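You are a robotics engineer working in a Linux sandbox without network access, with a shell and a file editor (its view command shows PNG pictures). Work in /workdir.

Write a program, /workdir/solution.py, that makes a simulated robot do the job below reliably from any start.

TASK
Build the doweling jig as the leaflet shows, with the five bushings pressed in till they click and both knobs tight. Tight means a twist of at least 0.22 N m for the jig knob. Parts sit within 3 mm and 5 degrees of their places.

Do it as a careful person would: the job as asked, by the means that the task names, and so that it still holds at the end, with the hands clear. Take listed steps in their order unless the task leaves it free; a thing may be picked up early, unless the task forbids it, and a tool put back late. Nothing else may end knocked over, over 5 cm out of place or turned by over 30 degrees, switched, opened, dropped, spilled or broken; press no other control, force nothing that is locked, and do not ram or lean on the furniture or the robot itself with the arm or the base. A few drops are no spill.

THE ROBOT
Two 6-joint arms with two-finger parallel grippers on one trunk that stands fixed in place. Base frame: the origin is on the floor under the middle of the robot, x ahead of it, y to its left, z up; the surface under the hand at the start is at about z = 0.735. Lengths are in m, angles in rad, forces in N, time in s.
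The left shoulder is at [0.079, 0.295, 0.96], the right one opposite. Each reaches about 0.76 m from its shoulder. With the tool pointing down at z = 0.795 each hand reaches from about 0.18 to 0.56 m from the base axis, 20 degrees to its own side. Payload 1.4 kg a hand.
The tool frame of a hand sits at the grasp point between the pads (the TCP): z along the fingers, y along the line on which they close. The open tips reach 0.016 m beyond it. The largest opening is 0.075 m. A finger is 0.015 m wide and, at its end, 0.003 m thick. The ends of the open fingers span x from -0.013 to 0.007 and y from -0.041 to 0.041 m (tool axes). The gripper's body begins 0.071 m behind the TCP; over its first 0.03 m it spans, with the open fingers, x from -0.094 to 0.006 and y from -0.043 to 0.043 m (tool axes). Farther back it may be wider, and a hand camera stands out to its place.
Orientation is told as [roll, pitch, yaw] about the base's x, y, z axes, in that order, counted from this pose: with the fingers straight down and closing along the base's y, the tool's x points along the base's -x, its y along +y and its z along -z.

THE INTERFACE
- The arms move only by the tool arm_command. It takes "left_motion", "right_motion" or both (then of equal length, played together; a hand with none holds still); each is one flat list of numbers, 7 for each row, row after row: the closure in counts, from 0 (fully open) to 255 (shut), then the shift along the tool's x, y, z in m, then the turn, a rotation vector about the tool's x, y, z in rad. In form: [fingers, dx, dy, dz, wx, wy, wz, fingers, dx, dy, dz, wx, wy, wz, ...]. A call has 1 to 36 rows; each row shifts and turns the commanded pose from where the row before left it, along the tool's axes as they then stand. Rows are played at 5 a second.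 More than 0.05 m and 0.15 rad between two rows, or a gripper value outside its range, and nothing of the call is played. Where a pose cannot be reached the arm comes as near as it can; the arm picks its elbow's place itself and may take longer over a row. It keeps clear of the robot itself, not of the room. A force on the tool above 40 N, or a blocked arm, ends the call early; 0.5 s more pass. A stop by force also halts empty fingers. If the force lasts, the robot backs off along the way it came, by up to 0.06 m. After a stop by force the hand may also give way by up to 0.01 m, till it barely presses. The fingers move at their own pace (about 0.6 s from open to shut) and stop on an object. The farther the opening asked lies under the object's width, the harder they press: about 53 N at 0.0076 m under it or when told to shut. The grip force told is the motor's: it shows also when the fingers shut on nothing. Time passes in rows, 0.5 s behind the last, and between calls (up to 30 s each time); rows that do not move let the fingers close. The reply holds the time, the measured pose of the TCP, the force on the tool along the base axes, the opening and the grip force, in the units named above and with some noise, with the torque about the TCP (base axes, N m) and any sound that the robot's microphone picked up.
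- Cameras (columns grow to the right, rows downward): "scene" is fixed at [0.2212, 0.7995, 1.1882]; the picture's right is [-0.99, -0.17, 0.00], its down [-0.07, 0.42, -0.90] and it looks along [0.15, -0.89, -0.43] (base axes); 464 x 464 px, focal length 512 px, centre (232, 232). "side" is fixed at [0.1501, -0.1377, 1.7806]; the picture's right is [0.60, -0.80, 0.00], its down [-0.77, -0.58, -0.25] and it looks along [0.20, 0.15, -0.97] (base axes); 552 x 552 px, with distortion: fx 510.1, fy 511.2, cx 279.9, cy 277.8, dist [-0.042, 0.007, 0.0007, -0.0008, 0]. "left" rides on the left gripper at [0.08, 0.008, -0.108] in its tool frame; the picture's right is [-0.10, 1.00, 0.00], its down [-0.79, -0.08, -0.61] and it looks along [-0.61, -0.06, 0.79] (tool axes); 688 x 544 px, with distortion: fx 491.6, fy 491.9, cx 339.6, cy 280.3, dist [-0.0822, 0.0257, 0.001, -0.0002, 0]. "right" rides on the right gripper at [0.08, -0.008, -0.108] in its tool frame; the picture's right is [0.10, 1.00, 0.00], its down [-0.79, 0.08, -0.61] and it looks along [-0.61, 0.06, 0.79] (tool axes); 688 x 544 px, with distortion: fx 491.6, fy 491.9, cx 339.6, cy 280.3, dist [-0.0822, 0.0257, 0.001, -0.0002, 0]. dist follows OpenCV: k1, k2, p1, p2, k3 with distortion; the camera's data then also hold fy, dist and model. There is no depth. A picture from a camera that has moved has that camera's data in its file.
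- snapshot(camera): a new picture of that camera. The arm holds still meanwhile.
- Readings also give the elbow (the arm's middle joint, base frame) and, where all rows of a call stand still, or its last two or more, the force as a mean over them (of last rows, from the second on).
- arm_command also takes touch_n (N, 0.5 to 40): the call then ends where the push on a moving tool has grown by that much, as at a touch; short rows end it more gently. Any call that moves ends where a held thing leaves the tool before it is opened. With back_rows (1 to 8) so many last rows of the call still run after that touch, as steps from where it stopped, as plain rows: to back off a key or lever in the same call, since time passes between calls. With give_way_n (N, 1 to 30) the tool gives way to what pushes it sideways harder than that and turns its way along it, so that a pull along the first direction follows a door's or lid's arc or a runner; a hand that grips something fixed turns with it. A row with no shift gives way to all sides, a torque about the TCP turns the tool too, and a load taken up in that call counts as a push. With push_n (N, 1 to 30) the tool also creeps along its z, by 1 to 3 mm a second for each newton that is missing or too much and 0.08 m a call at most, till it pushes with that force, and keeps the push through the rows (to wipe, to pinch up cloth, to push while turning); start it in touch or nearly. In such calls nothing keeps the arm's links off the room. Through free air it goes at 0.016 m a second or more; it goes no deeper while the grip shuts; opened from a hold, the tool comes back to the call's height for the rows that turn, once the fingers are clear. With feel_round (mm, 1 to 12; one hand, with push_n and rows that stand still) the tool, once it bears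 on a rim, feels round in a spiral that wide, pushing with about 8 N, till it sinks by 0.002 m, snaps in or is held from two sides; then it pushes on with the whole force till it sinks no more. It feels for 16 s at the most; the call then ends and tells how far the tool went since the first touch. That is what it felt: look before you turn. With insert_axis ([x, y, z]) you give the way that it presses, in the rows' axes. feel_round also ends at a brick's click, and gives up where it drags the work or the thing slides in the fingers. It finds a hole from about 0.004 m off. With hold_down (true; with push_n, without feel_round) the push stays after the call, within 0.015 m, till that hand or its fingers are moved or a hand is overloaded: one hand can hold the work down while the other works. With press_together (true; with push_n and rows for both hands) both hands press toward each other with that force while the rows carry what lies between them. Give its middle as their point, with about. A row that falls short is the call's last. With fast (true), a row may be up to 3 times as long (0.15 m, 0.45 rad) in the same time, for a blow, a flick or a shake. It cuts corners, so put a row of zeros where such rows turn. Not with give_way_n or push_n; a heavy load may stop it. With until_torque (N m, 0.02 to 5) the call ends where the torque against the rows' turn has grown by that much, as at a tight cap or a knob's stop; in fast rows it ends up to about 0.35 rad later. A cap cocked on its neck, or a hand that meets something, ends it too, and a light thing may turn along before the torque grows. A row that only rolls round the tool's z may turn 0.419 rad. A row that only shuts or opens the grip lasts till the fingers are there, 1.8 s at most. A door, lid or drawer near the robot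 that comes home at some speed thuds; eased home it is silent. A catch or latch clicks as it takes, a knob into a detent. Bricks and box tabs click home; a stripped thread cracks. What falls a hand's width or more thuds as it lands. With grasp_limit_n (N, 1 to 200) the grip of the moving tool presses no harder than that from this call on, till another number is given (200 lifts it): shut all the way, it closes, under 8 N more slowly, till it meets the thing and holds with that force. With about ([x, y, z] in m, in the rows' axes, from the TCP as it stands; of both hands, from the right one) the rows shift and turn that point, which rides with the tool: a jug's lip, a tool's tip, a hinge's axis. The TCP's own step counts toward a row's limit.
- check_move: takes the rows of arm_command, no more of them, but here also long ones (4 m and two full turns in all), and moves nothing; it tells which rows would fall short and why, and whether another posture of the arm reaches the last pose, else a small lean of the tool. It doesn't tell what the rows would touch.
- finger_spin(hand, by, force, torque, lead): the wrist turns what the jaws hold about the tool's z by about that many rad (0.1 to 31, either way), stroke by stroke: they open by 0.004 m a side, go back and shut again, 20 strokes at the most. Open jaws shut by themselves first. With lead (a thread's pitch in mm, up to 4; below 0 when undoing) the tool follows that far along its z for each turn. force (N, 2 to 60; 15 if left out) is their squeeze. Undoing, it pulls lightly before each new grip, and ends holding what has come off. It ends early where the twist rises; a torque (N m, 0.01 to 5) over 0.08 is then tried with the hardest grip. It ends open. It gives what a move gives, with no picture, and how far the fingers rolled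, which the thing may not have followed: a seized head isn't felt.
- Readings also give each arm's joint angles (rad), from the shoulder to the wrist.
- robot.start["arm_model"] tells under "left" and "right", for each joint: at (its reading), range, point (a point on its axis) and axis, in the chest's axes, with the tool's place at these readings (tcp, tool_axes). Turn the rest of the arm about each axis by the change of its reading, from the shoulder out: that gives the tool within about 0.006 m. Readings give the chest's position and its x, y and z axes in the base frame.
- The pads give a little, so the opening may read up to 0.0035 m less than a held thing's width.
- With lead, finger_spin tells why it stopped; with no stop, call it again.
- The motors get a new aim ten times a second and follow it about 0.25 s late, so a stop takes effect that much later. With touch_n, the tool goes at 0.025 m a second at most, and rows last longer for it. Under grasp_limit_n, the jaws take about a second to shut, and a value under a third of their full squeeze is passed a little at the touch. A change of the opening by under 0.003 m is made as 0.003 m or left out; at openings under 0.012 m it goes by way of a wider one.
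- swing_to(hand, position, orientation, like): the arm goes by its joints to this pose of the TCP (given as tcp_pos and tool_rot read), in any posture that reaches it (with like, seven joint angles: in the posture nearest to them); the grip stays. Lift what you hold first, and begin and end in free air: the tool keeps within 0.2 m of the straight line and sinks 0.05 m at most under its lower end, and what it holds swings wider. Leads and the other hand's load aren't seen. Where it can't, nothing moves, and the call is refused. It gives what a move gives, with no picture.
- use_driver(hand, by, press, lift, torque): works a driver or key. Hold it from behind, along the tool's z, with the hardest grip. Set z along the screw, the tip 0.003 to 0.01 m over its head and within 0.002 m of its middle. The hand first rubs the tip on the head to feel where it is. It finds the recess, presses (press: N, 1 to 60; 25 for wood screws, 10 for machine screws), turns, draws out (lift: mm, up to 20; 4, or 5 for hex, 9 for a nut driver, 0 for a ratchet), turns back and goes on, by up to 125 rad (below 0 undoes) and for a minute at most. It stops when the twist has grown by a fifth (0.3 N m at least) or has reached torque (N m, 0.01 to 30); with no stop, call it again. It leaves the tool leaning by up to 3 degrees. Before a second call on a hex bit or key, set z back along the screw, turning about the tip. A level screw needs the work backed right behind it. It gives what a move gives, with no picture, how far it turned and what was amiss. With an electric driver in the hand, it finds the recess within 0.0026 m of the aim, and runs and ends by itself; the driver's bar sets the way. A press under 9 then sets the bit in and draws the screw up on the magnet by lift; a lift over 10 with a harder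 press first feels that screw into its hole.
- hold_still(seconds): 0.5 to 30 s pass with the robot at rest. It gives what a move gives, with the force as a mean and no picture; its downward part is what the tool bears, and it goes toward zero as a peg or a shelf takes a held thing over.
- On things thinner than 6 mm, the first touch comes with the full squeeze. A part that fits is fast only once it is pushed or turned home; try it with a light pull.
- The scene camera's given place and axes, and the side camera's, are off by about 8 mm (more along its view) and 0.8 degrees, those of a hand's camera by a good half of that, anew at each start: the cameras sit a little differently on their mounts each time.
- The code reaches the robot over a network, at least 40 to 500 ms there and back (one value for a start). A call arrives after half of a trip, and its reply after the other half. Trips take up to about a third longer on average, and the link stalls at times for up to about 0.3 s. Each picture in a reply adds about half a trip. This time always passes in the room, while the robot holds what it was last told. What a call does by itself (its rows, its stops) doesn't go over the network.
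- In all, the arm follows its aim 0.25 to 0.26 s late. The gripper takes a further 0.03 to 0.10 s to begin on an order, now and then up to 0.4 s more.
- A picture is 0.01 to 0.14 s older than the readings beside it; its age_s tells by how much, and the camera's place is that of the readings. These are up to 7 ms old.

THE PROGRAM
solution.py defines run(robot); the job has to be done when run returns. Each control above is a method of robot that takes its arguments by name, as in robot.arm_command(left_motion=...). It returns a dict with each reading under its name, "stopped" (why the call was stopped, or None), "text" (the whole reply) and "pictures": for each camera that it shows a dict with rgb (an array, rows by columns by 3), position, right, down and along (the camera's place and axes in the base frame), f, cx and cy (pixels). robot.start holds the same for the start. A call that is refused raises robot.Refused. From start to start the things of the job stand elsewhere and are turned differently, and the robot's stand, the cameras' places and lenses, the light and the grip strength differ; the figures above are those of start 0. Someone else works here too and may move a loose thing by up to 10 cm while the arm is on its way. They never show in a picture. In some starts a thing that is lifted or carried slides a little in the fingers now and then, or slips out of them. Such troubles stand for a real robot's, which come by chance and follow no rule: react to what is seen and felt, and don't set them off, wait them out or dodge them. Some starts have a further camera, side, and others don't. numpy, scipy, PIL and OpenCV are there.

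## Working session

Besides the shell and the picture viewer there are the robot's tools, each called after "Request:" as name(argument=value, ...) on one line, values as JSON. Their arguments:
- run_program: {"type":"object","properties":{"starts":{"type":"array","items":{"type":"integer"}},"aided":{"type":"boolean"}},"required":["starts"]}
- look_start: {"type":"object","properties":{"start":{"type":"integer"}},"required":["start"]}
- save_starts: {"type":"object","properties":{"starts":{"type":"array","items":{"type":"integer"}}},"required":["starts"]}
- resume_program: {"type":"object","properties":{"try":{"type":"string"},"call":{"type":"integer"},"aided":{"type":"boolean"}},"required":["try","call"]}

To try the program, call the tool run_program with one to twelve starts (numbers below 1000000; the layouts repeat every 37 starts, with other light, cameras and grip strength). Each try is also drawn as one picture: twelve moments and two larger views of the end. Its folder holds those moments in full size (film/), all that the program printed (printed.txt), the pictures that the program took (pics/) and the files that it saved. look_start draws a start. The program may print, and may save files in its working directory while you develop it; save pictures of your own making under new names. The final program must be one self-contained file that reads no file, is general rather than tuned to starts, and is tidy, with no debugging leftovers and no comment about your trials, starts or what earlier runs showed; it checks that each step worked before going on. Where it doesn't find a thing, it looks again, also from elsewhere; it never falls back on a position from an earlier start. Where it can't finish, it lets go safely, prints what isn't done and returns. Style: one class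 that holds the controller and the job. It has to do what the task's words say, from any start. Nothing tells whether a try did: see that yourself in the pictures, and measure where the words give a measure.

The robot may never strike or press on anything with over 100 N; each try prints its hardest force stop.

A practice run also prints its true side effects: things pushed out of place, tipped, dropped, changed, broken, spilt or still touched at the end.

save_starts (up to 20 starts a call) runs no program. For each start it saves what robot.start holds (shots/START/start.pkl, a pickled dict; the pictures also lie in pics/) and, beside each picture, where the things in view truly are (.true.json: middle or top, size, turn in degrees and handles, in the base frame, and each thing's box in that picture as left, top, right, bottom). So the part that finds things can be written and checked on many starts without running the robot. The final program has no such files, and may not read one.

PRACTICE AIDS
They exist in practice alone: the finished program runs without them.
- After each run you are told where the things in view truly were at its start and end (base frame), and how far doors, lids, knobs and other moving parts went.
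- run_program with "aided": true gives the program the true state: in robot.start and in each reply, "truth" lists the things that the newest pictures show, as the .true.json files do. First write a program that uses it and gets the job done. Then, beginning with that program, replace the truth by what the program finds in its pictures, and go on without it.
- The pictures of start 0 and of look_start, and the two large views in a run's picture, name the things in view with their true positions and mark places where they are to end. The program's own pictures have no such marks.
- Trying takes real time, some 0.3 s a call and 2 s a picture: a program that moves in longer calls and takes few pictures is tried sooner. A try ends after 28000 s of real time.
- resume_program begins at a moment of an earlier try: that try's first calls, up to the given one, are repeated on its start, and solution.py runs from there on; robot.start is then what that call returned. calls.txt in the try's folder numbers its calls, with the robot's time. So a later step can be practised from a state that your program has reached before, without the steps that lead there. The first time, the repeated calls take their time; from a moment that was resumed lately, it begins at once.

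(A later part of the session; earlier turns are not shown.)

```bash
cd /workdir && cat dev/d_image.py dev/e_class.py
```

```text
# ---------------------------------------------------------------- pictures

TONES = np.array([[0.3, 0.5, 0.2], [0.55, -0.55, 0.0], [0.25, 0.25, -0.5]], np.float32).T
TINTS = np.array([[0.3, 0.5, 0.2], [1, -1, 0], [0, 1, -1]]).T
FAINT_EDGE = 0.018


def develop(picture):
    """A view: the undistorted picture with its brightness and colour channels."""
    lens = np.array([[picture["f"], 0, picture["cx"]], [0, picture.get("fy", picture["f"]), picture["cy"]], [0, 0, 1]])
    rgb = cv2.undistort(np.ascontiguousarray(picture["rgb"]), lens, np.array(picture.get("dist", np.zeros(5)), float))
    tones = cv2.GaussianBlur(rgb.astype(np.float32) @ TONES, (0, 0), 0.8)
    return Record(rgb=rgb, tones=tones, focal=np.diag(lens)[:2], centre=lens[:2, 2], fields={},
                  free=np.ones(rgb.shape[:2], np.uint8))


def project(view, camera, points):
    seen = local(camera, points)
    return seen[..., :2] / np.maximum(seen[..., 2:], 1e-3) * view.focal + view.centre


def sample(image, pixels, blend=cv2.INTER_LINEAR):
    """The image's values at the pixels (rows by columns by 2); zero outside of it."""
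    return cv2.remap(image, pixels.astype(np.float32).clip(-1e4, 1e4), None, blend)


def edge_weight(strength):
    return strength**2 / (strength**2 + FAINT_EDGE**2)


def edge_field(view, blur):
    """Thin edges as vectors at twice the angle of their normal, spread by blur pixels."""
    if not view.fields:
        gain = 0.125 / (view.tones[..., :1] + 30)
        gx, gy = cv2.Sobel(view.tones, -1, 1, 0) * gain, cv2.Sobel(view.tones, -1, 0, 1) * gain
        field = np.dstack([(gx * gx - gy * gy).sum(2), 2 * (gx * gy).sum(2)])
        size, angle = np.linalg.norm(field, axis=2) + 1e-12, np.arctan2(field[..., 1], field[..., 0]) / 2
        grid, step = np.dstack(np.indices(size.shape)[::-1]), np.dstack([np.cos(angle), np.sin(angle)])
        crest = (size >= sample(size, grid + step)) & (size >= sample(size, grid - step))
        view.fields[0] = field * (crest * view.free * edge_weight(np.sqrt(size)) / size)[..., None]
    if blur not in view.fields:
        view.fields[blur] = cv2.GaussianBlur(view.fields[0], (0, 0), blur) * np.float32(2.5 * blur)
    return view.fields[blur]


def field_score(view, blur, pixels, normals):
    """For each row of pixels: how well they lie on edges that have these normals."""
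    found = sample(edge_field(view, blur), pixels)
    return (found[..., 0] @ (normals[:, 0]**2 - normals[:, 1]**2) + found[..., 1] @ (2 * normals.prod(1))) / len(normals)


def find_edges(view, pixels, normals, reach):
    """For each pixel: how far along its normal the best edge within reach lies, and that edge's weight."""
    steps = np.arange(-reach - 1, reach + 1.1, 0.5)
    across = pixels[:, None] + steps[:, None] * normals[:, None]
    profile = sum(sample(view.tones, across + k * (normals[:, ::-1] * (-1, 1))[:, None]) for k in (-1.3, 0, 1.3)) / 3
    slope = np.linalg.norm(profile[:, 2:] - profile[:, :-2], axis=2)
    before, middle, after, steps = slope[:, :-2], slope[:, 1:-1], slope[:, 2:], steps[2:-2]
    weight = edge_weight(middle / (profile[:, 2:-2, 0] + 30)) * ((middle >= before) & (middle > after))
    best = np.arange(len(pixels)), (weight * middle**0.3 * np.exp(-0.5 * (steps / reach)**2)).argmax(1)
    bend = np.minimum(before[best] - 2 * middle[best] + after[best], -1e-6)
    return steps[best[1]] + np.clip(0.25 * (before[best] - after[best]) / bend, -0.3, 0.3), weight[best]


def pixel_motion(view, camera, points):
    """How the pixels of points in the base frame move (n x 2 x 6) with a motion (v, w) of these points."""
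    seen = local(camera, points)
    slope = np.concatenate([np.tile(np.eye(2), (len(seen), 1, 1)), -(seen[:, :2] / seen[:, 2:])[..., None]], 2)
    slope = slope * (view.focal / seen[:, 2:])[..., None] @ camera[:3, :3].T
    return np.concatenate([slope, np.cross(points[:, None], slope)], 2)


def trace(view, camera, frame, points, tangents):
    """Edge points of a frame: their places in the base frame, their pixels and their normals in the picture."""
    points = place(frame, points)
    pixels = project(view, camera, points)
    along = project(view, camera, points + 1e-5 * tangents @ frame[:3, :3].T) - pixels
    return points, pixels, along[:, ::-1] * (-1, 1) / (np.linalg.norm(along, axis=1, keepdims=True) + 1e-15)


def in_view(view, pixels):
    return sample(view.free, pixels[None], cv2.INTER_NEAREST)[0] > 0


def paint_out(free, pixels, rim):
    hull = cv2.convexHull(pixels.clip(-5000, 5000).round().astype(np.int32))
    cv2.fillConvexPoly(free, hull, 0)
    cv2.polylines(free, [hull], True, 0, rim)


def best_shift(view, pixels, normals, modes, random):
    """Anneals the amounts of the modes (n x 2 x k, pixels for one sigma each) that best lay the points on edges."""
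    size = np.sqrt((modes**2).sum(1).mean(0)) + 1e-9
    blur = max([1] + [b for b in (2, 4, 8) if b < 0.5 * size.max()])
    tries, spread = np.zeros((1, len(size))), np.full(len(size), 1.3)
    while True:
        for count in 1200, 400:
            parents = tries[random.integers(len(tries), size=count)]
            tries = np.vstack([tries, parents + spread * random.standard_normal(parents.shape)])
            score = field_score(view, blur, pixels + np.einsum("nik,tk->tni", modes, tries, optimize=True), normals)
            tries = tries[np.argsort(0.004 * (tries**2).sum(1) - score)[:30]]
            spread = np.minimum(0.7 * blur / size, 0.7)
        if blur == 1:
            return tries[0]
        blur //= 2


# A map of the bench from above, in cells of 2.5 mm.
CELL = 2.5 * MM
BENCH = np.dstack(np.meshgrid(np.arange(0.11, 0.86, CELL), np.arange(-0.74, 0.48, CELL), indexing="ij"))


def bench_at(height):
    return np.dstack([BENCH, np.full(BENCH.shape[:2], TABLE + height)])


def footprint_peaks(values, known, size, yaws, count):
    """The best places (score, x, y, yaw) for a rectangle that is high in the map and low all around."""
    half = int((np.hypot(*size) / 2 + 0.022) / CELL)
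    cells = np.dstack(np.mgrid[-half:half + 1, -half:half + 1]) * CELL
    best, best_yaw = np.full(values.shape, -9.0), np.zeros(values.shape)
    for yaw in yaws:
        gap = (abs(cells @ rot_z(yaw)[:2, :2]) - np.array(size) / 2).max(2)
        inner, outer = gap < 0, (gap > 0.007) & (gap < 0.02)
        kernel = (inner / inner.sum() - outer / outer.sum()).astype(np.float32)
        score = cv2.filter2D(((values - 0.3) * known).astype(np.float32), -1, kernel, borderType=cv2.BORDER_CONSTANT)
        best, best_yaw = np.maximum(best, score), np.where(score > best, yaw, best_yaw)
    peaks = np.argwhere(best >= cv2.dilate(best, np.ones((9, 9))))
    return sorted(((best[i, j], *BENCH[i, j], best_yaw[i, j]) for i, j in peaks if best[i, j] > 0.1), reverse=True)[:count]


def blobs(bench, wanted):
    """The spots (x, y, 0) in the wanted part of the map where something small lies on plain bench, best first."""
    radius = np.hypot(*np.mgrid[-14:15, -14:15]) * CELL
    busy = np.maximum(bench.edgy, bench.warm)

    def mean(values, window):
        total, count = (cv2.filter2D(np.float32(layer * bench.known), -1, window / window.sum()) for layer in (values, 1))
        return total / (count + 0.1)

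    inner = np.exp(-(radius / 0.014)**4)
    score = mean(0.3 * busy + 0.7 * bench.edgy, inner) * mean(busy < 0.2, (radius > 0.022) & (radius < 0.035)).clip(0)**0.5
    peaks = np.argwhere((score >= cv2.dilate(score, np.ones((9, 9)))) & (score > 0.2) & wanted)
    return [np.r_[BENCH[i, j], 0] for i, j in sorted(peaks, key=lambda peak: -score[tuple(peak)])]


def leaflet_in(bench, behind):
    """The frame of the leaflet, which leans back from a long pale edge beyond this x, or None."""
    cells, best = np.dstack(np.mgrid[-45:46, -100:101]) * CELL, (0.3, None)
    for yaw in np.arange(-24, 25, 1.5) * DEG:
        back, along = np.moveaxis(cells @ rot_z(yaw)[:2, :2], 2, 0)
        sheet = (back > 0) & (back < 0.015) & (abs(along) < 0.21)
        around = (back > -0.02) & (back < 0.015) & (abs(along) < 0.24) & ~sheet
        score = cv2.filter2D(np.float32(bench.pale), -1, sheet / sheet.sum() - around / around.sum(), borderType=cv2.BORDER_CONSTANT)
        score *= BENCH[..., 0] > behind
        if score.max() > best[0]:
            foot = pose((*BENCH[np.unravel_index(score.argmax(), score.shape)], TABLE), rot_z(yaw) @ rot_y(25 * DEG))
            best = score.max(), foot @ pose((0.046, 0, 0))
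    return best[1]


def new_part(kind, frame=None, parent=None):
    """A thing on the bench. Its frame counts from its parent: the base frame (None), a hand or the bed."""
    return Record(identity=object(), kind=kind, shape=SHAPES.get(kind), frame=frame, parent=parent, slot=None)


def on_bench(shift, turn):
    """The spread of a pose that is free only along the bench."""
    return np.array([shift, shift, 0.4 * MM, 0.1 * DEG, 0.1 * DEG, turn])


class Mishap(Exception):
    """A step that did not work."""


class Lost(Mishap):
    """A part is no longer where it was believed to be."""

    def __init__(self, part, message):
        super().__init__(message)
        self.part = part


class JigBuilder:
    """The controller and the job."""

    def __init__(self, robot):
        self.robot, self.reading = robot, robot.start
        self.random = np.random.default_rng(0)
        self.parts, self.closure = [], dict.fromkeys(HANDS, 0)
        self.command = {hand: self.read_tool(hand) for hand in HANDS}
        self.calibration = {hand: CALIBRATION_MEAN.copy() for hand in HANDS}
        self.slots = dict(zip(HANDS, np.arange(2 * TRUNK.stop).reshape(2, -1)))
        self.doubt = np.diag(np.tile(CALIBRATION_SPREAD**2, 2)) + np.tile(np.diag(SHARED_SPREAD**2), (2, 2))
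        self.play_taken_at = {hand: self.joints(hand) for hand in HANDS}
        self.bed, self.bed_seen = self.add(new_part("bed", pose((0, 0, TABLE))), on_bench(0.1, 0.5)), False
        self.seats, self.shunned, self.heard, self.bench_area = seats(), [], "", None
        self.mount = {}
        for hand in HANDS:
            picture = robot.start["pictures"][hand]
            axes = Rotation.from_matrix(np.c_[picture["right"], picture["down"], picture["along"]]).as_matrix()
            self.mount[hand] = inverse(self.read_tool(hand)) @ pose(picture["position"], axes)

    # ------------------------------------------------------------ what is believed

    def read_tool(self, hand):
        roll, pitch, yaw = self.reading[hand + "_tool_rot"]
        return pose(self.reading[hand + "_tcp_pos"], rot_z(yaw) @ rot_y(pitch) @ rot_x(roll) @ DOWN)

    def joints(self, hand):
        return solve_joints(hand, self.read_tool(hand))

    def trunk(self, hand):
        return twisted(CHEST, self.calibration[hand][TRUNK]) @ inverse(CHEST)

    def true_chain(self, hand, joints):
        return chain(hand, joints + error_basis(hand, joints) @ self.calibration[hand], self.trunk(hand))

    def joints_for(self, hand, tool):
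        """The joint readings at which the tool truly has this pose."""
        joints = solve_joints(hand, inverse(self.trunk(hand)) @ tool)
        return joints - error_basis(hand, joints) @ self.calibration[hand]

    def tool(self, hand):
        """Where the tool truly is, as far as it is known."""
        return self.true_chain(hand, self.joints(hand))[0]

    def camera_on(self, hand):
        return twisted(self.mount[hand], self.calibration[hand][MOUNT])

    def camera(self, view):
        return self.true_chain(view.hand, view.joints)[0] @ self.camera_on(view.hand)

    def origin(self, part, view=None):
        """The frame that the part's own counts from."""
        if part.parent is None:
            return np.eye(4)
        if part.parent is self.bed:
            return self.bed.frame
        return self.true_chain(view.hand, view.joints)[0] if view and view.hand == part.parent else self.tool(part.parent)

    def where(self, part, view=None):
        return self.origin(part, view) @ part.frame

    def add(self, part, spread):
        part.slot = len(self.doubt) + np.arange(6)
        self.doubt = np.pad(self.doubt, (0, 6))
        self.parts.append(part)
        self.forget(part, spread)
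        return part

    def loose(self, kind):
        """The known parts of this kind that have no seat yet."""
        return [part for part in self.parts if part.kind == kind and all(seat.part is not part for seat in self.seats)]

    def lacking(self, kind):
        """How many parts of this kind are still to be found."""
        return max(sum(seat.kind == kind for seat in self.seats), 1) - sum(part.kind == kind for part in self.parts)

    def forget(self, part, spread):
        """Starts the part's pose anew, with this spread of its shifts and turns."""
        self.doubt[part.slot] = self.doubt[:, part.slot] = 0
        self.loosen(part, spread)

    def loosen(self, part, spread):
        self.doubt[part.slot, part.slot] += np.square(spread)

    def renew_play(self, hand, joints):
        """The farther the joints have gone, the less their last play says about the present one."""
        kept = 0.8 * np.exp(-abs(joints - self.play_taken_at[hand]).max() / 0.15)
        slot = self.slots[hand][PLAY]
        self.play_taken_at[hand] = joints
        self.calibration[hand][PLAY] *= kept
        self.doubt[slot] *= kept
        self.doubt[:, slot] *= kept
        self.doubt[slot, slot] += (1 - kept**2) * JOINT_PLAY**2

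    def influence(self, view, part):
        """How the part moves (v, w) before the camera with each unknown."""
        hand, slot = view.hand, self.slots[view.hand]
        tool, points, directions = self.true_chain(hand, view.joints)
        out = np.zeros((6, len(self.doubt)))
        if part.parent != hand:
            out[:, slot] = -np.c_[np.cross(points, directions), directions].T @ error_basis(hand, view.joints)
            out[:, slot[TRUNK]] = -screws(CHEST[:3, 3], np.eye(3))
        out[:, slot[MOUNT]] = -screws(place(tool, self.camera_on(hand)[:3, 3]), tool[:3, :3])
        if part.slot is not None:
            out[:, part.slot] = screws(self.where(part, view)[:3, 3], self.origin(part, view)[:3, :3])
        if part.parent is self.bed:
            out[:, self.bed.slot] = screws(self.bed.frame[:3, 3], np.eye(3))
        return out

    def belief(self):
        return dict(self.calibration), [part.frame for part in self.parts]

    def believe(self, belief, change):
        for hand in HANDS:
            self.calibration[hand] = belief[0][hand] + change[self.slots[hand]]
        for part, frame in zip(self.parts, belief[1]):
            part.frame = twisted(frame, change[part.slot])

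    # ------------------------------------------------------------ seeing

    def make_view(self, hand, picture):
        view = develop(picture)
        view.hand, view.joints, view.width = hand, self.joints(hand), self.reading[hand + "_gripper_width"]
        return view

    def mask_gripper(self, view, fingers=True):
        camera = self.camera_on(view.hand)
        view.free[:], view.fields = 0, {}
        view.free[6:-6, 6:-6] = 1
        body = np.array([[x, y, z] for x, z in ((8, -52), (8, -95), (-70, -66)) for y in (-90, 90)]) * MM
        for corners in [body] + [finger_corners(view.width, side) for side in (-1, 1) if fingers]:
            paint_out(view.free, project(view, camera, corners), 9)

    def visible_edges(self, view, part):
        """The part's edge points and tangents that nothing known hides, in its own frame."""
        if part.kind == "fingers":
            return finger_edges(view.width)
        camera, frame = self.camera(view), self.where(part, view)
        eye = camera[:3, 3]
        step = max(norm(eye - frame[:3, 3]), 0.15) / (60 if part.kind in ("bed", "bar", "fence", "holder") else 130)
        points, tangents = outline(part.shape, local(frame, eye), step)
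        spots = place(frame, points)
        shown = in_view(view, project(view, camera, spots))
        shown[shown] = ~crossed(part.shape, points[shown], local(frame, eye)) & ~self.hidden(spots[shown], eye, view, part)
        return points[shown], tangents[shown]

    def hidden(self, spots, eye, view, but=None):
        """Which of the spots lie behind the robot's plinth or a known thing."""
        behind = crossed(PLINTH, spots, eye, 3 * MM)
        if len(spots):
            middle = spots.mean(0)
            sight, size = eye - middle, np.linalg.norm(spots - middle, axis=1).max()
            for other in self.parts:
                there = self.where(other, view)
                away = there[:3, 3] - middle
                away -= sight * np.clip(away @ sight / (sight @ sight), 0, 1)
                if other is not but and away @ away < (size + RADIUS[other.kind])**2:
                    behind |= crossed(other.shape, local(there, spots), local(there, eye))
        return behind

    def sight(self, view, part, needed=0.4):
        """Fits the part to the picture's edges and, if enough of them are there, takes in what that tells
        of the part and of the arm. Returns the share of its edges that were found."""
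        before, change = self.belief(), np.zeros(len(self.doubt))
        edges = self.visible_edges(view, part)
        if len(edges[0]) < 15:
            return 0.0
        camera, influence = self.camera(view), self.influence(view, part)
        spots, pixels, normals = trace(view, camera, self.where(part, view), *edges)
        motion = pixel_motion(view, camera, spots)
        whiten = np.linalg.cholesky(np.einsum("nik,nil->kl", motion, motion) / len(spots) + 1e-6 * np.eye(6)).T
        sizes, shapes = np.linalg.eigh(whiten @ influence @ self.doubt @ influence.T @ whiten.T)
        if sizes[-1] > 1:
            shapes, sizes = shapes[:, sizes > 0.1], np.sqrt(sizes[sizes > 0.1])
            amounts = best_shift(view, pixels, normals, motion @ np.linalg.solve(whiten, shapes * sizes), self.random)
            change = self.doubt @ influence.T @ whiten.T @ shapes @ (amounts / sizes)
        for reach in 4, 3, 3, 2, 2:
            self.believe(before, change)
            if reach != 2:
                edges = self.visible_edges(view, part)
            if len(edges[0]) < 15:
                share = 0.0
                break
            camera, influence = self.camera(view), self.influence(view, part)
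            spots, pixels, normals = trace(view, camera, self.where(part, view), *edges)
            offset, weight = find_edges(view, pixels, normals, reach)
            share = float((weight * np.exp(-0.5 * (offset / 1.2)**2)).mean())
            weight = weight / (1 + (3 * offset / reach)**2) * 4 * min(1, 40 / len(offset))
            slope = np.einsum("ni,nik->nk", normals, pixel_motion(view, camera, spots))
            firmness, lever = slope.T @ (slope * weight[:, None]), self.doubt @ influence.T
            gain = lever @ np.linalg.inv(np.eye(6) + firmness @ influence @ lever)
            change = gain @ (slope.T @ (weight * offset) + firmness @ influence @ change)
        self.believe(before, change * (share >= needed))
        if share >= needed:
            self.doubt -= gain @ firmness @ lever.T
            self.doubt = (self.doubt + self.doubt.T) / 2
        return share

    def nudge(self, view, part, frame):
        """Takes in that the view shows the part roughly at this frame."""
        now, lever = self.where(part, view), self.doubt @ self.influence(view, part).T
        basis = screws(now[:3, 3], np.eye(3))
        rough = basis @ np.diag(np.repeat([6 * MM, 3 * DEG], 3)**2) @ basis.T
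        gain = lever @ np.linalg.inv(self.influence(view, part) @ lever + rough)
        self.believe(self.belief(), gain @ basis @ twist_between(now, frame))
        self.doubt = self.doubt - gain @ lever.T

    def take_in(self, view):
        """Readies a new view; open fingers in it tell how the camera sits."""
        self.renew_play(view.hand, view.joints)
        if view.width > OPEN - 2 * MM and self.doubt[self.slots[view.hand][6], self.slots[view.hand][6]] > (0.3 * MM)**2:
            self.mask_gripper(view, fingers=False)
            self.sight(view, new_part("fingers", np.eye(4), view.hand))
        self.mask_gripper(view)
```

```bash
cd /workdir && cat dev/f_find.py dev/g_move.py
```

```text
    # ------------------------------------------------------------ finding things

    def unexplained(self, view, but=()):
        """The pixels that show neither the gripper nor a known thing."""
        camera, free = self.camera(view), view.free.copy()
        for part in self.parts:
            for solid in part.shape[:1 + 4 * (part is self.bed) + 2 * (part.kind in HEADS)] * (part not in but):
                corners = place(self.where(part, view), np.vstack([outline([solid], eye, 0.01)[0] for eye in (UP, -UP)]))
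                if local(camera, corners)[:, 2].min() > 0.02:
                    paint_out(free, project(view, camera, corners), 7)
        return free

    def bench_map(self, views, height, but=()):
        """Seen from above: how warm in colour, how pale and how rich in edges the bench is at this height, and
        where that is known. Things already found are left out."""
        points = bench_at(height)
        total = np.zeros((*points.shape[:2], 4), np.float32)
        for view in views:
            camera = self.camera(view)
            free = view.unexplained = self.unexplained(view, but)
            pixels, away = project(view, camera, points), camera[:3, 3] - points
            distance = np.linalg.norm(away, axis=2)
            weight = sample(free, pixels, cv2.INTER_NEAREST) * (away[..., 2] > 0.5 * distance) * away[..., 2] / distance**3
            weight[weight > 0] *= ~crossed(PLINTH, points[weight > 0], camera[:3, 3], 5 * MM)
            if weight.any():
                colour = np.log(sample(cv2.blur(view.rgb, (3, 3)), pixels) + np.float32(10))
                warmth, light = colour[..., 0] - colour[..., 2], colour[..., 1]
                warmth -= np.percentile(warmth[weight > 0], 15)
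                light -= np.median(light[(weight > 0) & (warmth < 0.04)])
                edges = sample(cv2.GaussianBlur(np.linalg.norm(edge_field(view, 0), axis=2)**2, (0, 0), 3), pixels)
                layers = np.dstack([(warmth - 0.07) / 0.08, (light - 0.18) / 0.1, 7 * edges, np.ones_like(light)])
                total += weight[..., None] * layers.clip(0, 1)
        warm, pale, edgy = (total[..., :3] / (total[..., 3:] + 1e-9)).transpose(2, 0, 1)
        return Record(warm=warm, pale=pale, edgy=edgy, wood=np.maximum(warm, pale), known=total[..., 3] > 0)

    def find_bed(self, view):
        """Finds the bed, and which way round it lies, in a view whose own place may still be rough."""
        bench = self.bench_map([view], 0.02, but=self.parts)
        before, doubt, best = self.belief(), self.doubt, None
        for _, x, y, yaw in footprint_peaks(bench.wood, bench.known, (0.285, 0.115), np.arange(0, np.pi, 4 * DEG), 2):
            for turn in yaw, yaw + np.pi:
                if self.bed_seen and abs(wrap(turn - heading(self.bed.frame[:3, 0]))) > 1:
                    continue
                self.doubt, frame = doubt.copy(), pose((x, y, TABLE), rot_z(turn))
                self.bed.frame = self.bed.frame if self.bed_seen else frame
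                self.nudge(view, self.bed, frame)
                share = self.sight(view, self.bed)
                if share > (best[0] if best else 0.5):
                    best = share, self.belief(), self.doubt
                self.believe(before, np.zeros(len(doubt)))
        self.doubt = best[2] if best else doubt
        if best:
            self.believe(best[1], np.zeros(len(doubt)))
            self.bed_seen = True
        return best and best[0]

    def best_views(self, views, spot, count=3):
        """The views that show this spot of the bench best."""
        around = spot + 0.014 * np.array([[0, 0, 0], [1, 0, 0], [-1, 0, 0], [0, 1, 0], [0, -1, 0]])
        rated = []
        for view in views:
            camera = self.camera(view)
            eye = camera[:3, 3]
            shown = in_view(view, project(view, camera, around))
            shown[shown] = ~self.hidden(around[shown], eye, view)
            if shown.sum() >= 3:
                rated.append((shown.mean()**2 * (eye[2] - spot[2])**0.5 / norm(eye - spot)**1.5, len(rated), view))
        return [view for rating, _, view in sorted(rated, reverse=True)[:count] if rating > 0.45 * max(rated)[0]]

    def match(self, views, kind, frames, reach, together=True):
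        """Shifts each frame along the bench, by up to reach, to where its edges fit best: (score, frame), best first."""
        shifts, found = np.mgrid[-7:8, -7:8].reshape(2, -1).T * reach / 7, []
        for frame in frames:
            scores, total = [np.zeros(len(shifts))], 20
            for view in views:
                edges, camera = self.visible_edges(view, new_part(kind, frame)), self.camera(view)
                if len(edges[0]) >= 15:
                    spots, pixels, normals = trace(view, camera, frame, *edges)
                    moved = pixels + np.einsum("nik,tk->tni", pixel_motion(view, camera, spots)[..., :2], shifts)
                    blur = 3 if reach / 7 * view.focal[0] / norm(camera[:3, 3] - frame[:3, 3]) > 2.4 else 1.5 if together else 1
                    scores.append(field_score(view, blur, moved, normals) * len(spots))
                    total += len(spots)
            score = np.sum(scores, 0)
            found.append(((score.max() if together else np.max(scores, 1).sum()) / total, shifted(frame, np.r_[shifts[score.argmax()], 0])))
        return sorted(found, key=lambda pair: -pair[0])

    def surroundings(self, view, kind, frame):
        """How many stray edges lie just around the thing, how much better it stands out from the bench than its
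        border does, and its colour against the bench: lightness, redness and yellowness, as logs of ratios."""
        camera = self.camera(view)
        eye, outside = local(frame, camera[:3, 3]), np.ones_like(view.free)
        for solid in SHAPES[kind]:
            if solid.kind != "ring":
                paint_out(outside, project(view, camera, place(frame, outline([solid], eye, 0.002)[0])), 1)
        scale = view.focal[0] / norm(eye)
        x, y, width, height = cv2.boundingRect(1 - outside)
        box = np.s_[max(y - 45, 0):y + height + 45, max(x - 45, 0):x + width + 45]
        out, inward = (cv2.distanceTransform(mask, cv2.DIST_L2, 3) for mask in (outside[box], 1 - outside[box]))
        free, colour = view.unexplained[box] > 0, np.log(cv2.blur(view.rgb[box], (3, 3)) + 8.0) @ TINTS
        own, border = free & (inward > 0.8 * MM * scale), free & (out > 1.5 + MM * scale) & (out < 9 * MM * scale)
        ground = colour[free & (out > 8 * MM * scale) & (out < 45)]
        if min(own.sum(), border.sum(), len(ground)) < 10:
            return np.full(5, np.nan)
        colour -= np.median(ground[ground[:, 1] + ground[:, 2] <= np.median(ground[:, 1] + ground[:, 2])], 0)
        odd = np.minimum(np.linalg.norm(colour / (0.35, 0.15, 0.2), axis=2), 1)
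        stray = (np.linalg.norm(edge_field(view, 0)[box][border], axis=1)**4).sum() / ((out > 0) & (out < 1.2)).sum()
        return np.r_[stray, odd[own].mean() - odd[border].mean(), np.median(colour[own], 0)]

    def identify(self, views, kind, frames, reach):
        """The likeliest place of a thing of this kind that lies about like one of the frames: its score and frame."""
        best = Record(score=-1.0, kind=kind, frame=frames[0])
        coarse = self.match(views, kind, frames, reach)
        for score, frame in coarse[:4]:
            if score > max(0.1, 0.65 * coarse[0][0]):
                turns = np.linspace(-6, 6, 5) * DEG * np.sqrt(min(1, 0.03 / RADIUS[kind])) if len(frames) > 1 else [0]
                score, frame = self.match(views, kind, [twisted(frame, np.r_[np.zeros(5), turn]) for turn in turns], 2.5 * MM, False)[0]
                looks = np.array([self.surroundings(view, kind, frame) for view in views])
                if np.isfinite(looks).any():
                    looks = np.nanmean(looks, 0)
                    low, high = np.reshape(COLOURS[kind], (3, 2)).T
                    off_colour = np.maximum(np.maximum(low - looks[2:], looks[2:] - high), 0) @ (0.4, 1.5, 1.2)
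                    total = score - 0.4 * looks[0] + 0.4 * looks[1] - off_colour
                    if total > best.score:
                        best = Record(score=total, kind=kind, frame=frame)
        return best

    def best_sightings(self, views, spot, kinds, ways=1):
        """For each kind and way to rest: how well it explains what these views show at a spot. Best first."""
        views = self.best_views(views, spot + (TABLE + 0.01) * UP)
        found = [self.identify(views, kind, laid_out(way, spot), 0.011 + 0.008 * (RADIUS[kind] > 0.035))
                 for kind in kinds for way in RESTS[kind][:ways]]
        return sorted(found, key=lambda sighting: -sighting.score)

    def taken(self, frame):
        """Whether a known thing is already there."""
        spot = place(frame, [(0, 0, 2 * MM)])
        return any(distance_to(part.shape, local(self.where(part), spot))[0] < 6 * MM for part in self.parts)

    def accept(self, views, sighting):
        """Takes the sighted thing into what is believed."""
        part = self.add(new_part(sighting.kind, sighting.frame), on_bench(2 * MM, 0.1 * MM / RADIUS[sighting.kind] * 12))
        for view in self.best_views(views, sighting.frame[:3, 3] + 0.02 * UP, 3 + 5 * (part.kind in FOOTPRINTS)):
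            self.renew_play(view.hand, view.joints)
            self.sight(view, part, 0.55)
        for view in views:
            view.unexplained = self.unexplained(view)

    def find_large(self, views):
        """Finds the long parts and the holder."""
        bench = self.bench_map(views, 0.012)
        for kind in filter(self.lacking, FOOTPRINTS):
            found = [self.identify(self.best_views(views, np.array([x, y, TABLE + 0.02])), kind,
                                   [pose((x, y, TABLE), rot_z(yaw + turn * DEG)) for turn in range(-6, 7, 2)], 0.011)
                     for _, x, y, yaw in footprint_peaks(bench.wood, bench.known, FOOTPRINTS[kind], np.arange(0, np.pi, 4 * DEG), 4)]
            best = max(found, key=lambda sighting: sighting.score, default=None)
            if best and best.score > LIKELY:
                self.accept(views, best)

    def find_small(self, views, ways=1, count=40, looks=8):
        """Finds the small parts that are lacking; goes for a close look at those that the views leave in doubt."""
        def kinds():
            return [kind for kind in RESTS if kind not in FOOTPRINTS and self.lacking(kind)]

        bench = self.bench_map(views, 0.008)
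        wanted = (abs(BENCH - self.bed.frame[:2, 3]) < (0.4, 0.56)).all(2) & (BENCH[..., 0] < 0.78)
        doubtful = []
        for rank, spot in enumerate(blobs(bench, wanted)[:count]):
            for best in self.best_sightings(views, spot, kinds(), ways)[:1]:
                if best.score > SURE and not self.taken(best.frame):
                    self.accept(views, best)
                elif best.score > 0:
                    doubtful.append((best.score - 0.012 * rank, best.frame))
        for _, frame in sorted(doubtful, key=lambda pair: -pair[0]):
            if looks and kinds() and not self.taken(frame):
                looks -= 1
                for view in self.look_at(frame[:3, 3], 0.1):
                    best = self.best_sightings([view], frame[:3, 3] * (1, 1, 0), kinds(), ways)[0]
                    if best.score > LIKELY and not self.taken(best.frame):
                        self.accept([view], best)

    def survey(self, offset):
        """Looks over the whole bench with both hands, from their lookouts shifted by this offset."""
        views = []
        for hand in HANDS:
            self.set_jaws(hand, OPEN)
        for lookouts in zip(*LOOKOUTS.values()):
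            self.play({hand: self.rows(hand, [pose(np.add(at[:3], offset), rot_z(at[4]) @ rot_y(at[3]) @ DOWN)], straight=False)
                       for hand, at in zip(HANDS, lookouts)}, rest=2)
            views += [self.look(hand) for hand in HANDS]
        tied = set()
        for view in sorted(views, key=lambda view: norm(project(view, self.camera(view), MIDDLE) - view.centre * (1, 0.6))):
            self.renew_play(view.hand, view.joints)
            if view.hand in tied:
                self.sight(view, self.bed, 0.55)
            elif self.find_bed(view):
                tied.add(view.hand)
        if self.bed_seen:
            leaflet = leaflet_in(self.bench_map(views, 0), self.bed.frame[0, 3] + 0.12)
            if leaflet is not None and self.lacking("leaflet"):
                self.add(new_part("leaflet", leaflet), np.zeros(6))
            self.find_large(views)
            self.find_small(views)

    # ------------------------------------------------------------ moving

    def call(self, control, **arguments):
        self.reading = getattr(self.robot, control)(**arguments)
        self.heard += "".join(line for line in self.reading["text"].splitlines() if line.startswith("heard"))
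        return self.reading["stopped"]

    def as_read(self, hand, tool):
        """What the tool reads when it truly has this pose."""
        return chain(hand, self.joints_for(hand, tool))[0]

    def loaded(self, hand, tool, point, force):
        """The joints to command so that the soft arm, held at this pose, presses down on a point with this force."""
        joints = self.joints_for(hand, tool)
        _, points, directions = self.true_chain(hand, joints)
        return joints - force * np.cross(directions, point - points)[:, 2] / STIFFNESS

    def rows(self, hand, aims, step=0.045, straight=True, fast=False):
        """Rows that lead the hand's command through these poses, straight or by its joints."""
        here, rows = self.command[hand], []
        for aim in aims:
            start, whole, joints = here, twist_between(here, aim), solve_joints(hand, np.array([here, aim]))
            longest = np.array([step, 0.148]) * (2.2 if fast else 1)
            count = int(max(np.linalg.norm(whole.reshape(2, 3), axis=1) / longest)) + 1
            while True:
                way = [start] + [twisted(start, whole * share) if straight else chain(hand, (1 - share, share) @ joints)[0]
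                                 for share in np.arange(1, count) / count] + [aim]
                steps = np.array([twist_between(np.eye(4), inverse(a) @ b) for a, b in zip(way, way[1:])])
                if (np.linalg.norm(steps.reshape(-1, 2, 3), axis=2) < longest * (1.08, 1)).all():
                    break
                count, straight = count + 1, straight or count > 80
            here, rows = aim, rows + steps.tolist()
        return rows

    def play(self, rows, rest=1, **options):
        """Plays rows ({hand: rows}) and a few still ones behind them. Returns why it stopped early, or None."""
        count = max(map(len, rows.values())) + rest
        for first in range(0, count, 36):
            batch = {hand: np.array((own + [[0.0] * 6] * count)[:count][first:first + 36]) for hand, own in rows.items()}
            motions = {hand + "_motion": np.insert(own, 0, self.closure[hand], 1).ravel().tolist() for hand, own in batch.items()}
            stopped = self.call("arm_command", **motions, **options)
            for hand, own in batch.items():
                for row in own:
                    self.command[hand] = self.command[hand] @ pose(row[:3], rot(row[3:]))
                if stopped or f"{hand} hand out of reach" in self.reading["text"]:
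                    self.command[hand] = self.read_tool(hand)
            if stopped:
                return stopped

    def steer(self, hand, aims, step=0.015, rest=1, **options):
        """Moves the command on by as much as the tool has to go to pass through these true poses."""
        here = self.read_tool(hand)
        aims = [twisted(self.command[hand], twist_between(here, self.as_read(hand, aim))) for aim in aims]
        return self.play({hand: self.rows(hand, aims, step)}, rest, **options)

    def lead(self, hand):
        """How far the command lies beyond the tool; the soft arm pushes in proportion."""
        return self.command[hand][:3, 3] - self.read_tool(hand)[:3, 3]

    def relax(self, hand):
        """Takes the command back to where the tool is."""
        self.play({hand: self.rows(hand, [self.read_tool(hand)], 0.02)})

    def look(self, hand):
        view = self.make_view(hand, self.robot.snapshot(camera=hand)["pictures"][hand])
        self.take_in(view)
        view.unexplained = self.unexplained(view)
        return view

    def set_jaws(self, hand, width):
        self.closure[hand] = float(np.clip(255 * (1 - width / OPEN), 0, 255))

    def work_jaws(self, hand, width):
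        self.set_jaws(hand, width)
        self.play({hand: []}, rest=2)
        return self.reading[hand + "_gripper_width"]

    def lifted(self, hand, tool, points, height):
        """A pose in reach, about above this one, at which all the hand's points are so high over the bench."""
        raised = shifted(tool, UP * max(TABLE + height - place(tool, points)[:, 2].min(), 0))
        inward = (shoulder(hand) - tool[:3, 3]) * (1, 1, 0)
        tries = np.array([shifted(raised, inward / norm(inward) * pull) for pull in (0, 0.02, 0.05, 0.08, -0.03, 0.12, -0.07, 0.16)])
        return tries[np.argmax(np.minimum(self.margin(hand, tries), 0.05))]

    def travel(self, hand, goal):
        """Takes the hand and what it holds through free air to this pose."""
        held = [part for part in self.parts if part.parent == hand]
        points, slack = gripper_points(max(self.reading[hand + "_gripper_width"], OPEN * (1 - self.closure[hand] / 255)))
        for part in held:
            body = np.vstack([outline(part.shape, eye, 0.008)[0] for eye in (UP, -UP)])
            points, slack = np.vstack([points, place(part.frame, body)]), np.r_[slack, np.full(len(body), 2 * MM)]
        start, best = self.tool(hand), None
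        for height in 0, 0.08, 0.14, 0.18, 0.23:
            stops = [self.lifted(hand, end, points, height) for end in (start, goal) if height] + [goal]
            postures = [self.joints(hand)] + [self.joints_for(hand, stop) for stop in stops]
            way = np.array([self.true_chain(hand, joints)[0] for a, b in zip(postures, postures[1:])
                            for joints in np.linspace(a, b, 2 + int(abs(b - a).max() / 0.04))])
            room = self.room(points @ way[:, :3, :3].swapaxes(1, 2) + way[:, None, :3, 3], slack, held)
            needed = np.min([room[end] + 0.2 * np.linalg.norm(way[:, :3, 3] - way[end, :3, 3], axis=1) for end in (0, -1)], 0)
            spare = min((room - np.minimum(needed, 0.022)).min() + 2 * MM, 0)
            if best is None or spare > best[0]:
                best = spare, stops
            if spare == 0:
                break
        stops = [stop for stop, last in zip(best[1], [start] + best[1]) if stop is goal or norm(twist_between(last, stop)) > 5 * MM]
        if self.play({hand: self.rows(hand, [self.as_read(hand, stop) for stop in stops], straight=False)}):
            raise Mishap(f"the {hand} arm was stopped on its way")

    def settle(self, hand, aim, across, along, points=((0, 0, 0.01),), tries=5):
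        """Works the soft arm up to this pose, till these points of the tool's frame are near enough across and along
        the vertical. Returns the miss that is left, in multiples of what was allowed."""
        for left in range(tries, -1, -1):
            miss = place(self.tool(hand), points) - place(aim, points)
            miss = max(np.hypot(miss[:, 0], miss[:, 1]).max() / across, abs(miss[:, 2]).max() / along)
            if miss < 1 or not left or norm(self.lead(hand)) > 0.025:
                return miss
            self.steer(hand, [aim])

    def park(self, hand):
        """Takes the hand out of the way."""
        parked = pose((0.24, 0.42 * SIDE[hand], 0.99), rot_z(0.5 * SIDE[hand]) @ DOWN)
        if norm(self.tool(hand)[:3, 3] - parked[:3, 3]) > 0.04:
            self.travel(hand, parked)

    def go_to(self, hand, goal):
        self.park(HANDS[hand == "left"])
        self.travel(hand, goal)

    def look_at(self, spot, distance):
        """Points a hand at the spot from about this far and takes a view, if any pose allows it."""
        tools = np.concatenate([facing(spot, ALL_ROUND, range(-45, 31, 15)) @ pose((0, 0, -away)) for away in (distance, distance + 0.04)])
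        options = []
        for hand in HANDS:
            eyes = (tools @ self.mount[hand])[:, :3, 3]
            steep = (eyes - spot)[:, 2] / np.linalg.norm(eyes - spot, axis=1)
            way = abs(solve_joints(hand, tools) - self.joints(hand)).max(1)
            costs = self.rate(hand, tools, OPEN, None, 0.02) + 4 * (1 - steep) + 0.15 * way + 8 * np.linalg.norm(eyes - spot, axis=1)
            options += [(costs[index], hand, index, eyes[index]) for index in np.flatnonzero(np.isfinite(costs))]
        around = spot + 0.012 * np.array([[1, 0, 0.5], [-1, 0, 0.5], [0, 1, 0.5], [0, -1, 0.5]])
        options = [(cost + self.hidden(around, eye, None).sum(), hand, index) for cost, hand, index, eye in sorted(options)[:60]]
        if not options:
            return []
        _, hand, index = min(options)
        self.set_jaws(hand, OPEN)
        self.go_to(hand, tools[index])
        self.play({hand: []}, rest=1)
        return [self.look(hand)]
```

```bash
cd /workdir && cat dev/h_plan.py dev/j_job.py
```

```text
    # ------------------------------------------------------------ planning

    def room(self, points, slack, but=()):
        """The least room that each set of points has, beyond its slack, from the bench and the things on it."""
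        flat = points.reshape(-1, 3)
        room = np.minimum(flat[:, 2] - TABLE, 0.05)
        near = flat[:, 0] < 0.23
        room[near] = np.minimum(room[near], distance_to(PLINTH, flat[near]) + 4 * MM)
        for part in self.parts:
            if part not in but:
                frame = self.where(part)
                near = ((flat - frame[:3, 3])**2).sum(1) < (RADIUS[part.kind] + 0.035)**2
                if near.any():
                    room[near] = np.minimum(room[near], distance_to(part.shape, local(frame, flat[near])))
        return (room.reshape(points.shape[:-1]) - slack).min(-1)

    def margin(self, hand, tools):
        """How far the arm is from the ends of its range with the tool truly at these poses."""
        return joint_margin(solve_joints(hand, inverse(self.trunk(hand)) @ tools) - self.calibration[hand][:6])

    def rate(self, hand, tools, width, part, rise, aslant=False):
        """The cost of each pose for the hand, opened so wide: infinite where it is out of reach or something is in the
        way. The hand comes from rise above it or, if aslant, along its fingers."""
        width = np.broadcast_to(width, tools.shape[:-2]).ravel()
        _, first, back = np.unique(np.c_[tools.reshape(-1, 16), width].round(4) + 0.0, axis=0, return_index=True, return_inverse=True)
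        way = np.repeat(tools.reshape(-1, 4, 4)[first, None], 3, 1)
        away = -way[:, :1, :3, 2] if aslant else UP
        way[..., :3, 3] += 4 * MM * UP + away * np.array([[0], [min(0.02, rise / 2)], [rise]])
        margin, lean = self.margin(hand, way).min(1), np.arccos(-way[:, 0, 2, 2].clip(-1, 1))
        cost, reached = np.full(len(way), np.inf), np.flatnonzero((margin > 0.04) & (lean < 66 * DEG))
        shut, slack = gripper_points(0)
        opening = gripper_points(1)[0] - shut
        for some in np.array_split(reached, len(reached) // 200 + 1):
            points = shut + opening * width[first[some], None, None, None]
            room = self.room(points @ way[some, :, :3, :3].swapaxes(-1, -2) + way[some, :, None, :3, 3], slack, [part]).min(1)
            cost[some] = np.where(room > 0, np.maximum(1.5 - room / (2.5 * MM), 0), np.inf)
        cost += np.maximum(1.5 - 6 * margin, 0) + lean**2
        for tool in (tool for who, tool in self.shunned if who == hand):
            cost += 2 * np.exp(-(((way[:, 0] - tool) * (3, 3, 3, 25))**2).sum((1, 2)))
        return cost[back.ravel()].reshape(tools.shape[:-2])

    def taking_costs(self, hand, part, frames, wanted=True):
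        """For the part at each of these frames: the cost of taking it by each grip, from above and aslant."""
        grip = grips_for(part)
        usable = np.broadcast_to(wanted, grip.cost.shape)
        costs = np.full((2, len(frames), len(usable)), np.inf)
        for aslant in (0, 1)[:1 + (len(frames) == 1)]:
            tools = frames[:, None] @ grip.take[usable]
            costs[aslant][:, usable] = self.rate(hand, tools, grip.width[usable] + 2 * GAP, part, HOVER, aslant) + 0.3 * aslant
        return costs + grip.cost

    def placing_costs(self, hand, part, frames, rise, wanted):
        """The cost of setting the part down at each of these frames in each grip."""
        grip = grips_for(part)
        costs = np.full((len(frames), len(wanted)), np.inf)
        costs[:, wanted] = self.rate(hand, frames[:, None] @ grip.hold[wanted], grip.width[wanted] + 2 * LET_GO, part, rise)
        if part.kind == "knob" and frames[0, 2, 3] > TABLE + BAR_TOP * MM:
            costs += np.isinf(np.roll(costs, 3, 0)) + 0.5 * np.isinf(np.roll(costs, 6, 0))
        return costs

    def cheapest(self, part, taking, frames, rise, onward=0.0):
        """The cheapest move of the part, in one grip, to one of the frames."""
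        grip, best = grips_for(part), Record(cost=np.inf)
        for hand in HANDS:
            first = taking[hand].min(0)
            total = self.placing_costs(hand, part, frames, rise, np.isfinite(first)) + first + np.reshape(onward, (-1, 1))
            if total.min() < best.cost:
                goal, index = np.unravel_index(total.argmin(), total.shape)
                best = Record(cost=total.min(), part=part, hand=hand, take=grip.take[index], hold=grip.hold[index],
                              width=grip.width[index], least=grip.least[index], aslant=taking[hand][:, index].argmin(),
                              roll=norm(twist_between(grip.take[index], grip.hold[index])[3:]), goal=goal, stage=None)
        return best

    def free_spots(self, part):
        """Spots on the bench, well apart, that are handy and clear enough to set the part down."""
        spots = np.array([(x, y, TABLE + 0.008) for x in np.arange(0.26, 0.53, 0.015) for y in np.arange(-0.5, 0.33, 0.015)])
        spots = spots[[cv2.pointPolygonTest(self.bench_area, spot[:2], False) > 0 for spot in spots]]
        clear = np.min([distance_to(other.shape, local(self.where(other), spots)) for other in self.parts if other is not part], 0)
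        rating, chosen = np.minimum(clear, 0.065) - 0.12 * np.hypot(spots[:, 0] - 0.36, 0.4 * (spots[:, 1] - part.frame[1, 3])), []
        for index in np.argsort(-rating):
            if clear[index] > 0.026 and all(norm(spots[index] - spot) > 0.05 for spot in chosen):
                chosen.append(spots[index])
        return [spot * (1, 1, 0) for spot in chosen]

    def plan(self, parts, goals, rise):
        """The best next move to bring one of the parts to one of the goals: straight there, or first to a spot
        on the bench where either hand can take it in a better grip."""
        taking = [{hand: self.taking_costs(hand, part, self.where(part)[None])[:, 0] for hand in HANDS} for part in parts]
        best = min((self.cheapest(part, costs, goals, rise) for part, costs in zip(parts, taking)), key=lambda move: move.cost)
        if best.cost < DEAR:
            return best
        for part, costs in zip(parts, taking):
            every = np.ones(len(grips_for(part).hold), bool)
            last = {hand: self.placing_costs(hand, part, goals, rise, every).min(0) for hand in HANDS}
            for tried, spot in enumerate(self.free_spots(part)):
                if not np.isfinite(list(costs.values())).any() or best.cost < DEAR - 1.5 + 0.25 * tried:
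                    break
                frames = laid_out(RESTS[part.kind][0], spot)
                body = outline(part.shape[:1], UP, 0.01)[0]
                frames = frames[self.room(np.array([place(frame, body) + 0.012 * UP for frame in frames]), 8 * MM, [part]) > 0]
                if len(frames):
                    onward = np.min([(self.taking_costs(hand, part, frames, np.isfinite(last[hand]))[0] + last[hand]).min(1)
                                     for hand in HANDS], 0)
                    good = np.argsort(onward)[:8]
                    move = self.cheapest(part, costs, frames[good], HOVER, onward[good] + DETOUR)
                    if move.cost < best.cost:
                        best, move.stage = move, frames[good[move.goal]]
        return best

    # ------------------------------------------------------------ the job

    def find_all(self):
        """Looks over the bench till the bed and all the parts are known."""
        for offset in (0, 0, 0), (-0.04, 0.04, 0.02), (-0.02, -0.05, 0.03):
            self.survey(offset)
            if self.bed_seen and not any(self.lacking(seat.kind) for seat in self.seats):
                break
        if not self.bed_seen:
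            raise Mishap("the bed was not found")
        spots = [part.frame[:2, 3] for part in self.parts if part.kind != "leaflet"]
        self.bench_area = cv2.convexHull(np.array(spots, np.float32))

    def search(self, kind, spot):
        """Looks for a part around the spot where it was last known, and then farther off."""
        for offset in (0, 0), (0.1, 0.1), (0.1, -0.1), (-0.1, -0.1), (-0.1, 0.1):
            if self.lacking(kind):
                views = self.look_at(np.r_[spot[:2] + offset, TABLE], 0.2)
                if views:
                    self.find_large(views) if kind in FOOTPRINTS else self.find_small(views, 9, 10, 2)
        if self.lacking(kind):
            self.survey((0, 0, 0))

    def fetch(self, seat):
        """Brings a part to its seat, by way of the bench where its first grip won't do."""
        for _ in range(4):
            if not self.loose(seat.kind):
                raise Mishap(f"no {seat.kind} was found")
            lift = 6 * MM * (seat.kind in HEADS or seat.kind == "knob")
            goals = np.array([shifted(self.bed.frame @ frame, lift * UP) for frame in seat.frames])
            move = self.plan(self.loose(seat.kind), goals, seat.entry + 0.012 - lift)
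            if not np.isfinite(move.cost):
                raise Mishap(f"no hand can bring the {seat.kind} to its place")
            origin = move.part.frame
            self.pick(move)
            if move.stage is None:
                break
            self.put_down(move, move.stage)
        else:
            raise Mishap(f"no good grip on the {seat.kind} was found")
        try:
            self.insert(move, seat)
        except Lost:
            raise
        except Mishap:
            self.put_down(move, origin)
            raise
        self.start_knob(move, seat) if seat.kind == "knob" else self.leave_seated(move, seat)

    def fit(self, seat):
        """Does one step of the leaflet; after a mishap it goes on from what then is the case."""
        for attempts_left in range(7, -1, -1):
            try:
                if seat.part is None:
                    self.fetch(seat)
                if seat.kind in HEADS:
                    self.press(seat)
                if seat.kind == "knob":
                    self.screw_down(seat)
                seat.done = True
                return
            except Mishap as mishap:
                if not attempts_left:
                    raise
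                self.recover(mishap)

    def recover(self, mishap):
        print(f"Trying again: {mishap}.")
        if isinstance(mishap, Lost):
            spot = self.where(mishap.part)[:3, 3]
            self.parts = [part for part in self.parts if part is not mishap.part]
        for hand in HANDS:
            if self.tool(hand)[2, 3] < TABLE + 0.15:
                self.relax(hand)
                self.rise(hand)
        if isinstance(mishap, Lost):
            self.search(mishap.part.kind, spot)

    def build(self):
        try:
            self.find_all()
            for seat in self.seats:
                self.fit(seat)
        except (Mishap, self.robot.Refused) as mishap:
            print(f"Stopped: {mishap}.")
        for hand in HANDS:
            self.park(hand)
        undone = [seat.kind for seat in self.seats if not seat.done]
        print("Not done: " + ", ".join(undone) + "." if undone else "The jig is built.")


def run(robot):
    JigBuilder(robot).build()
```

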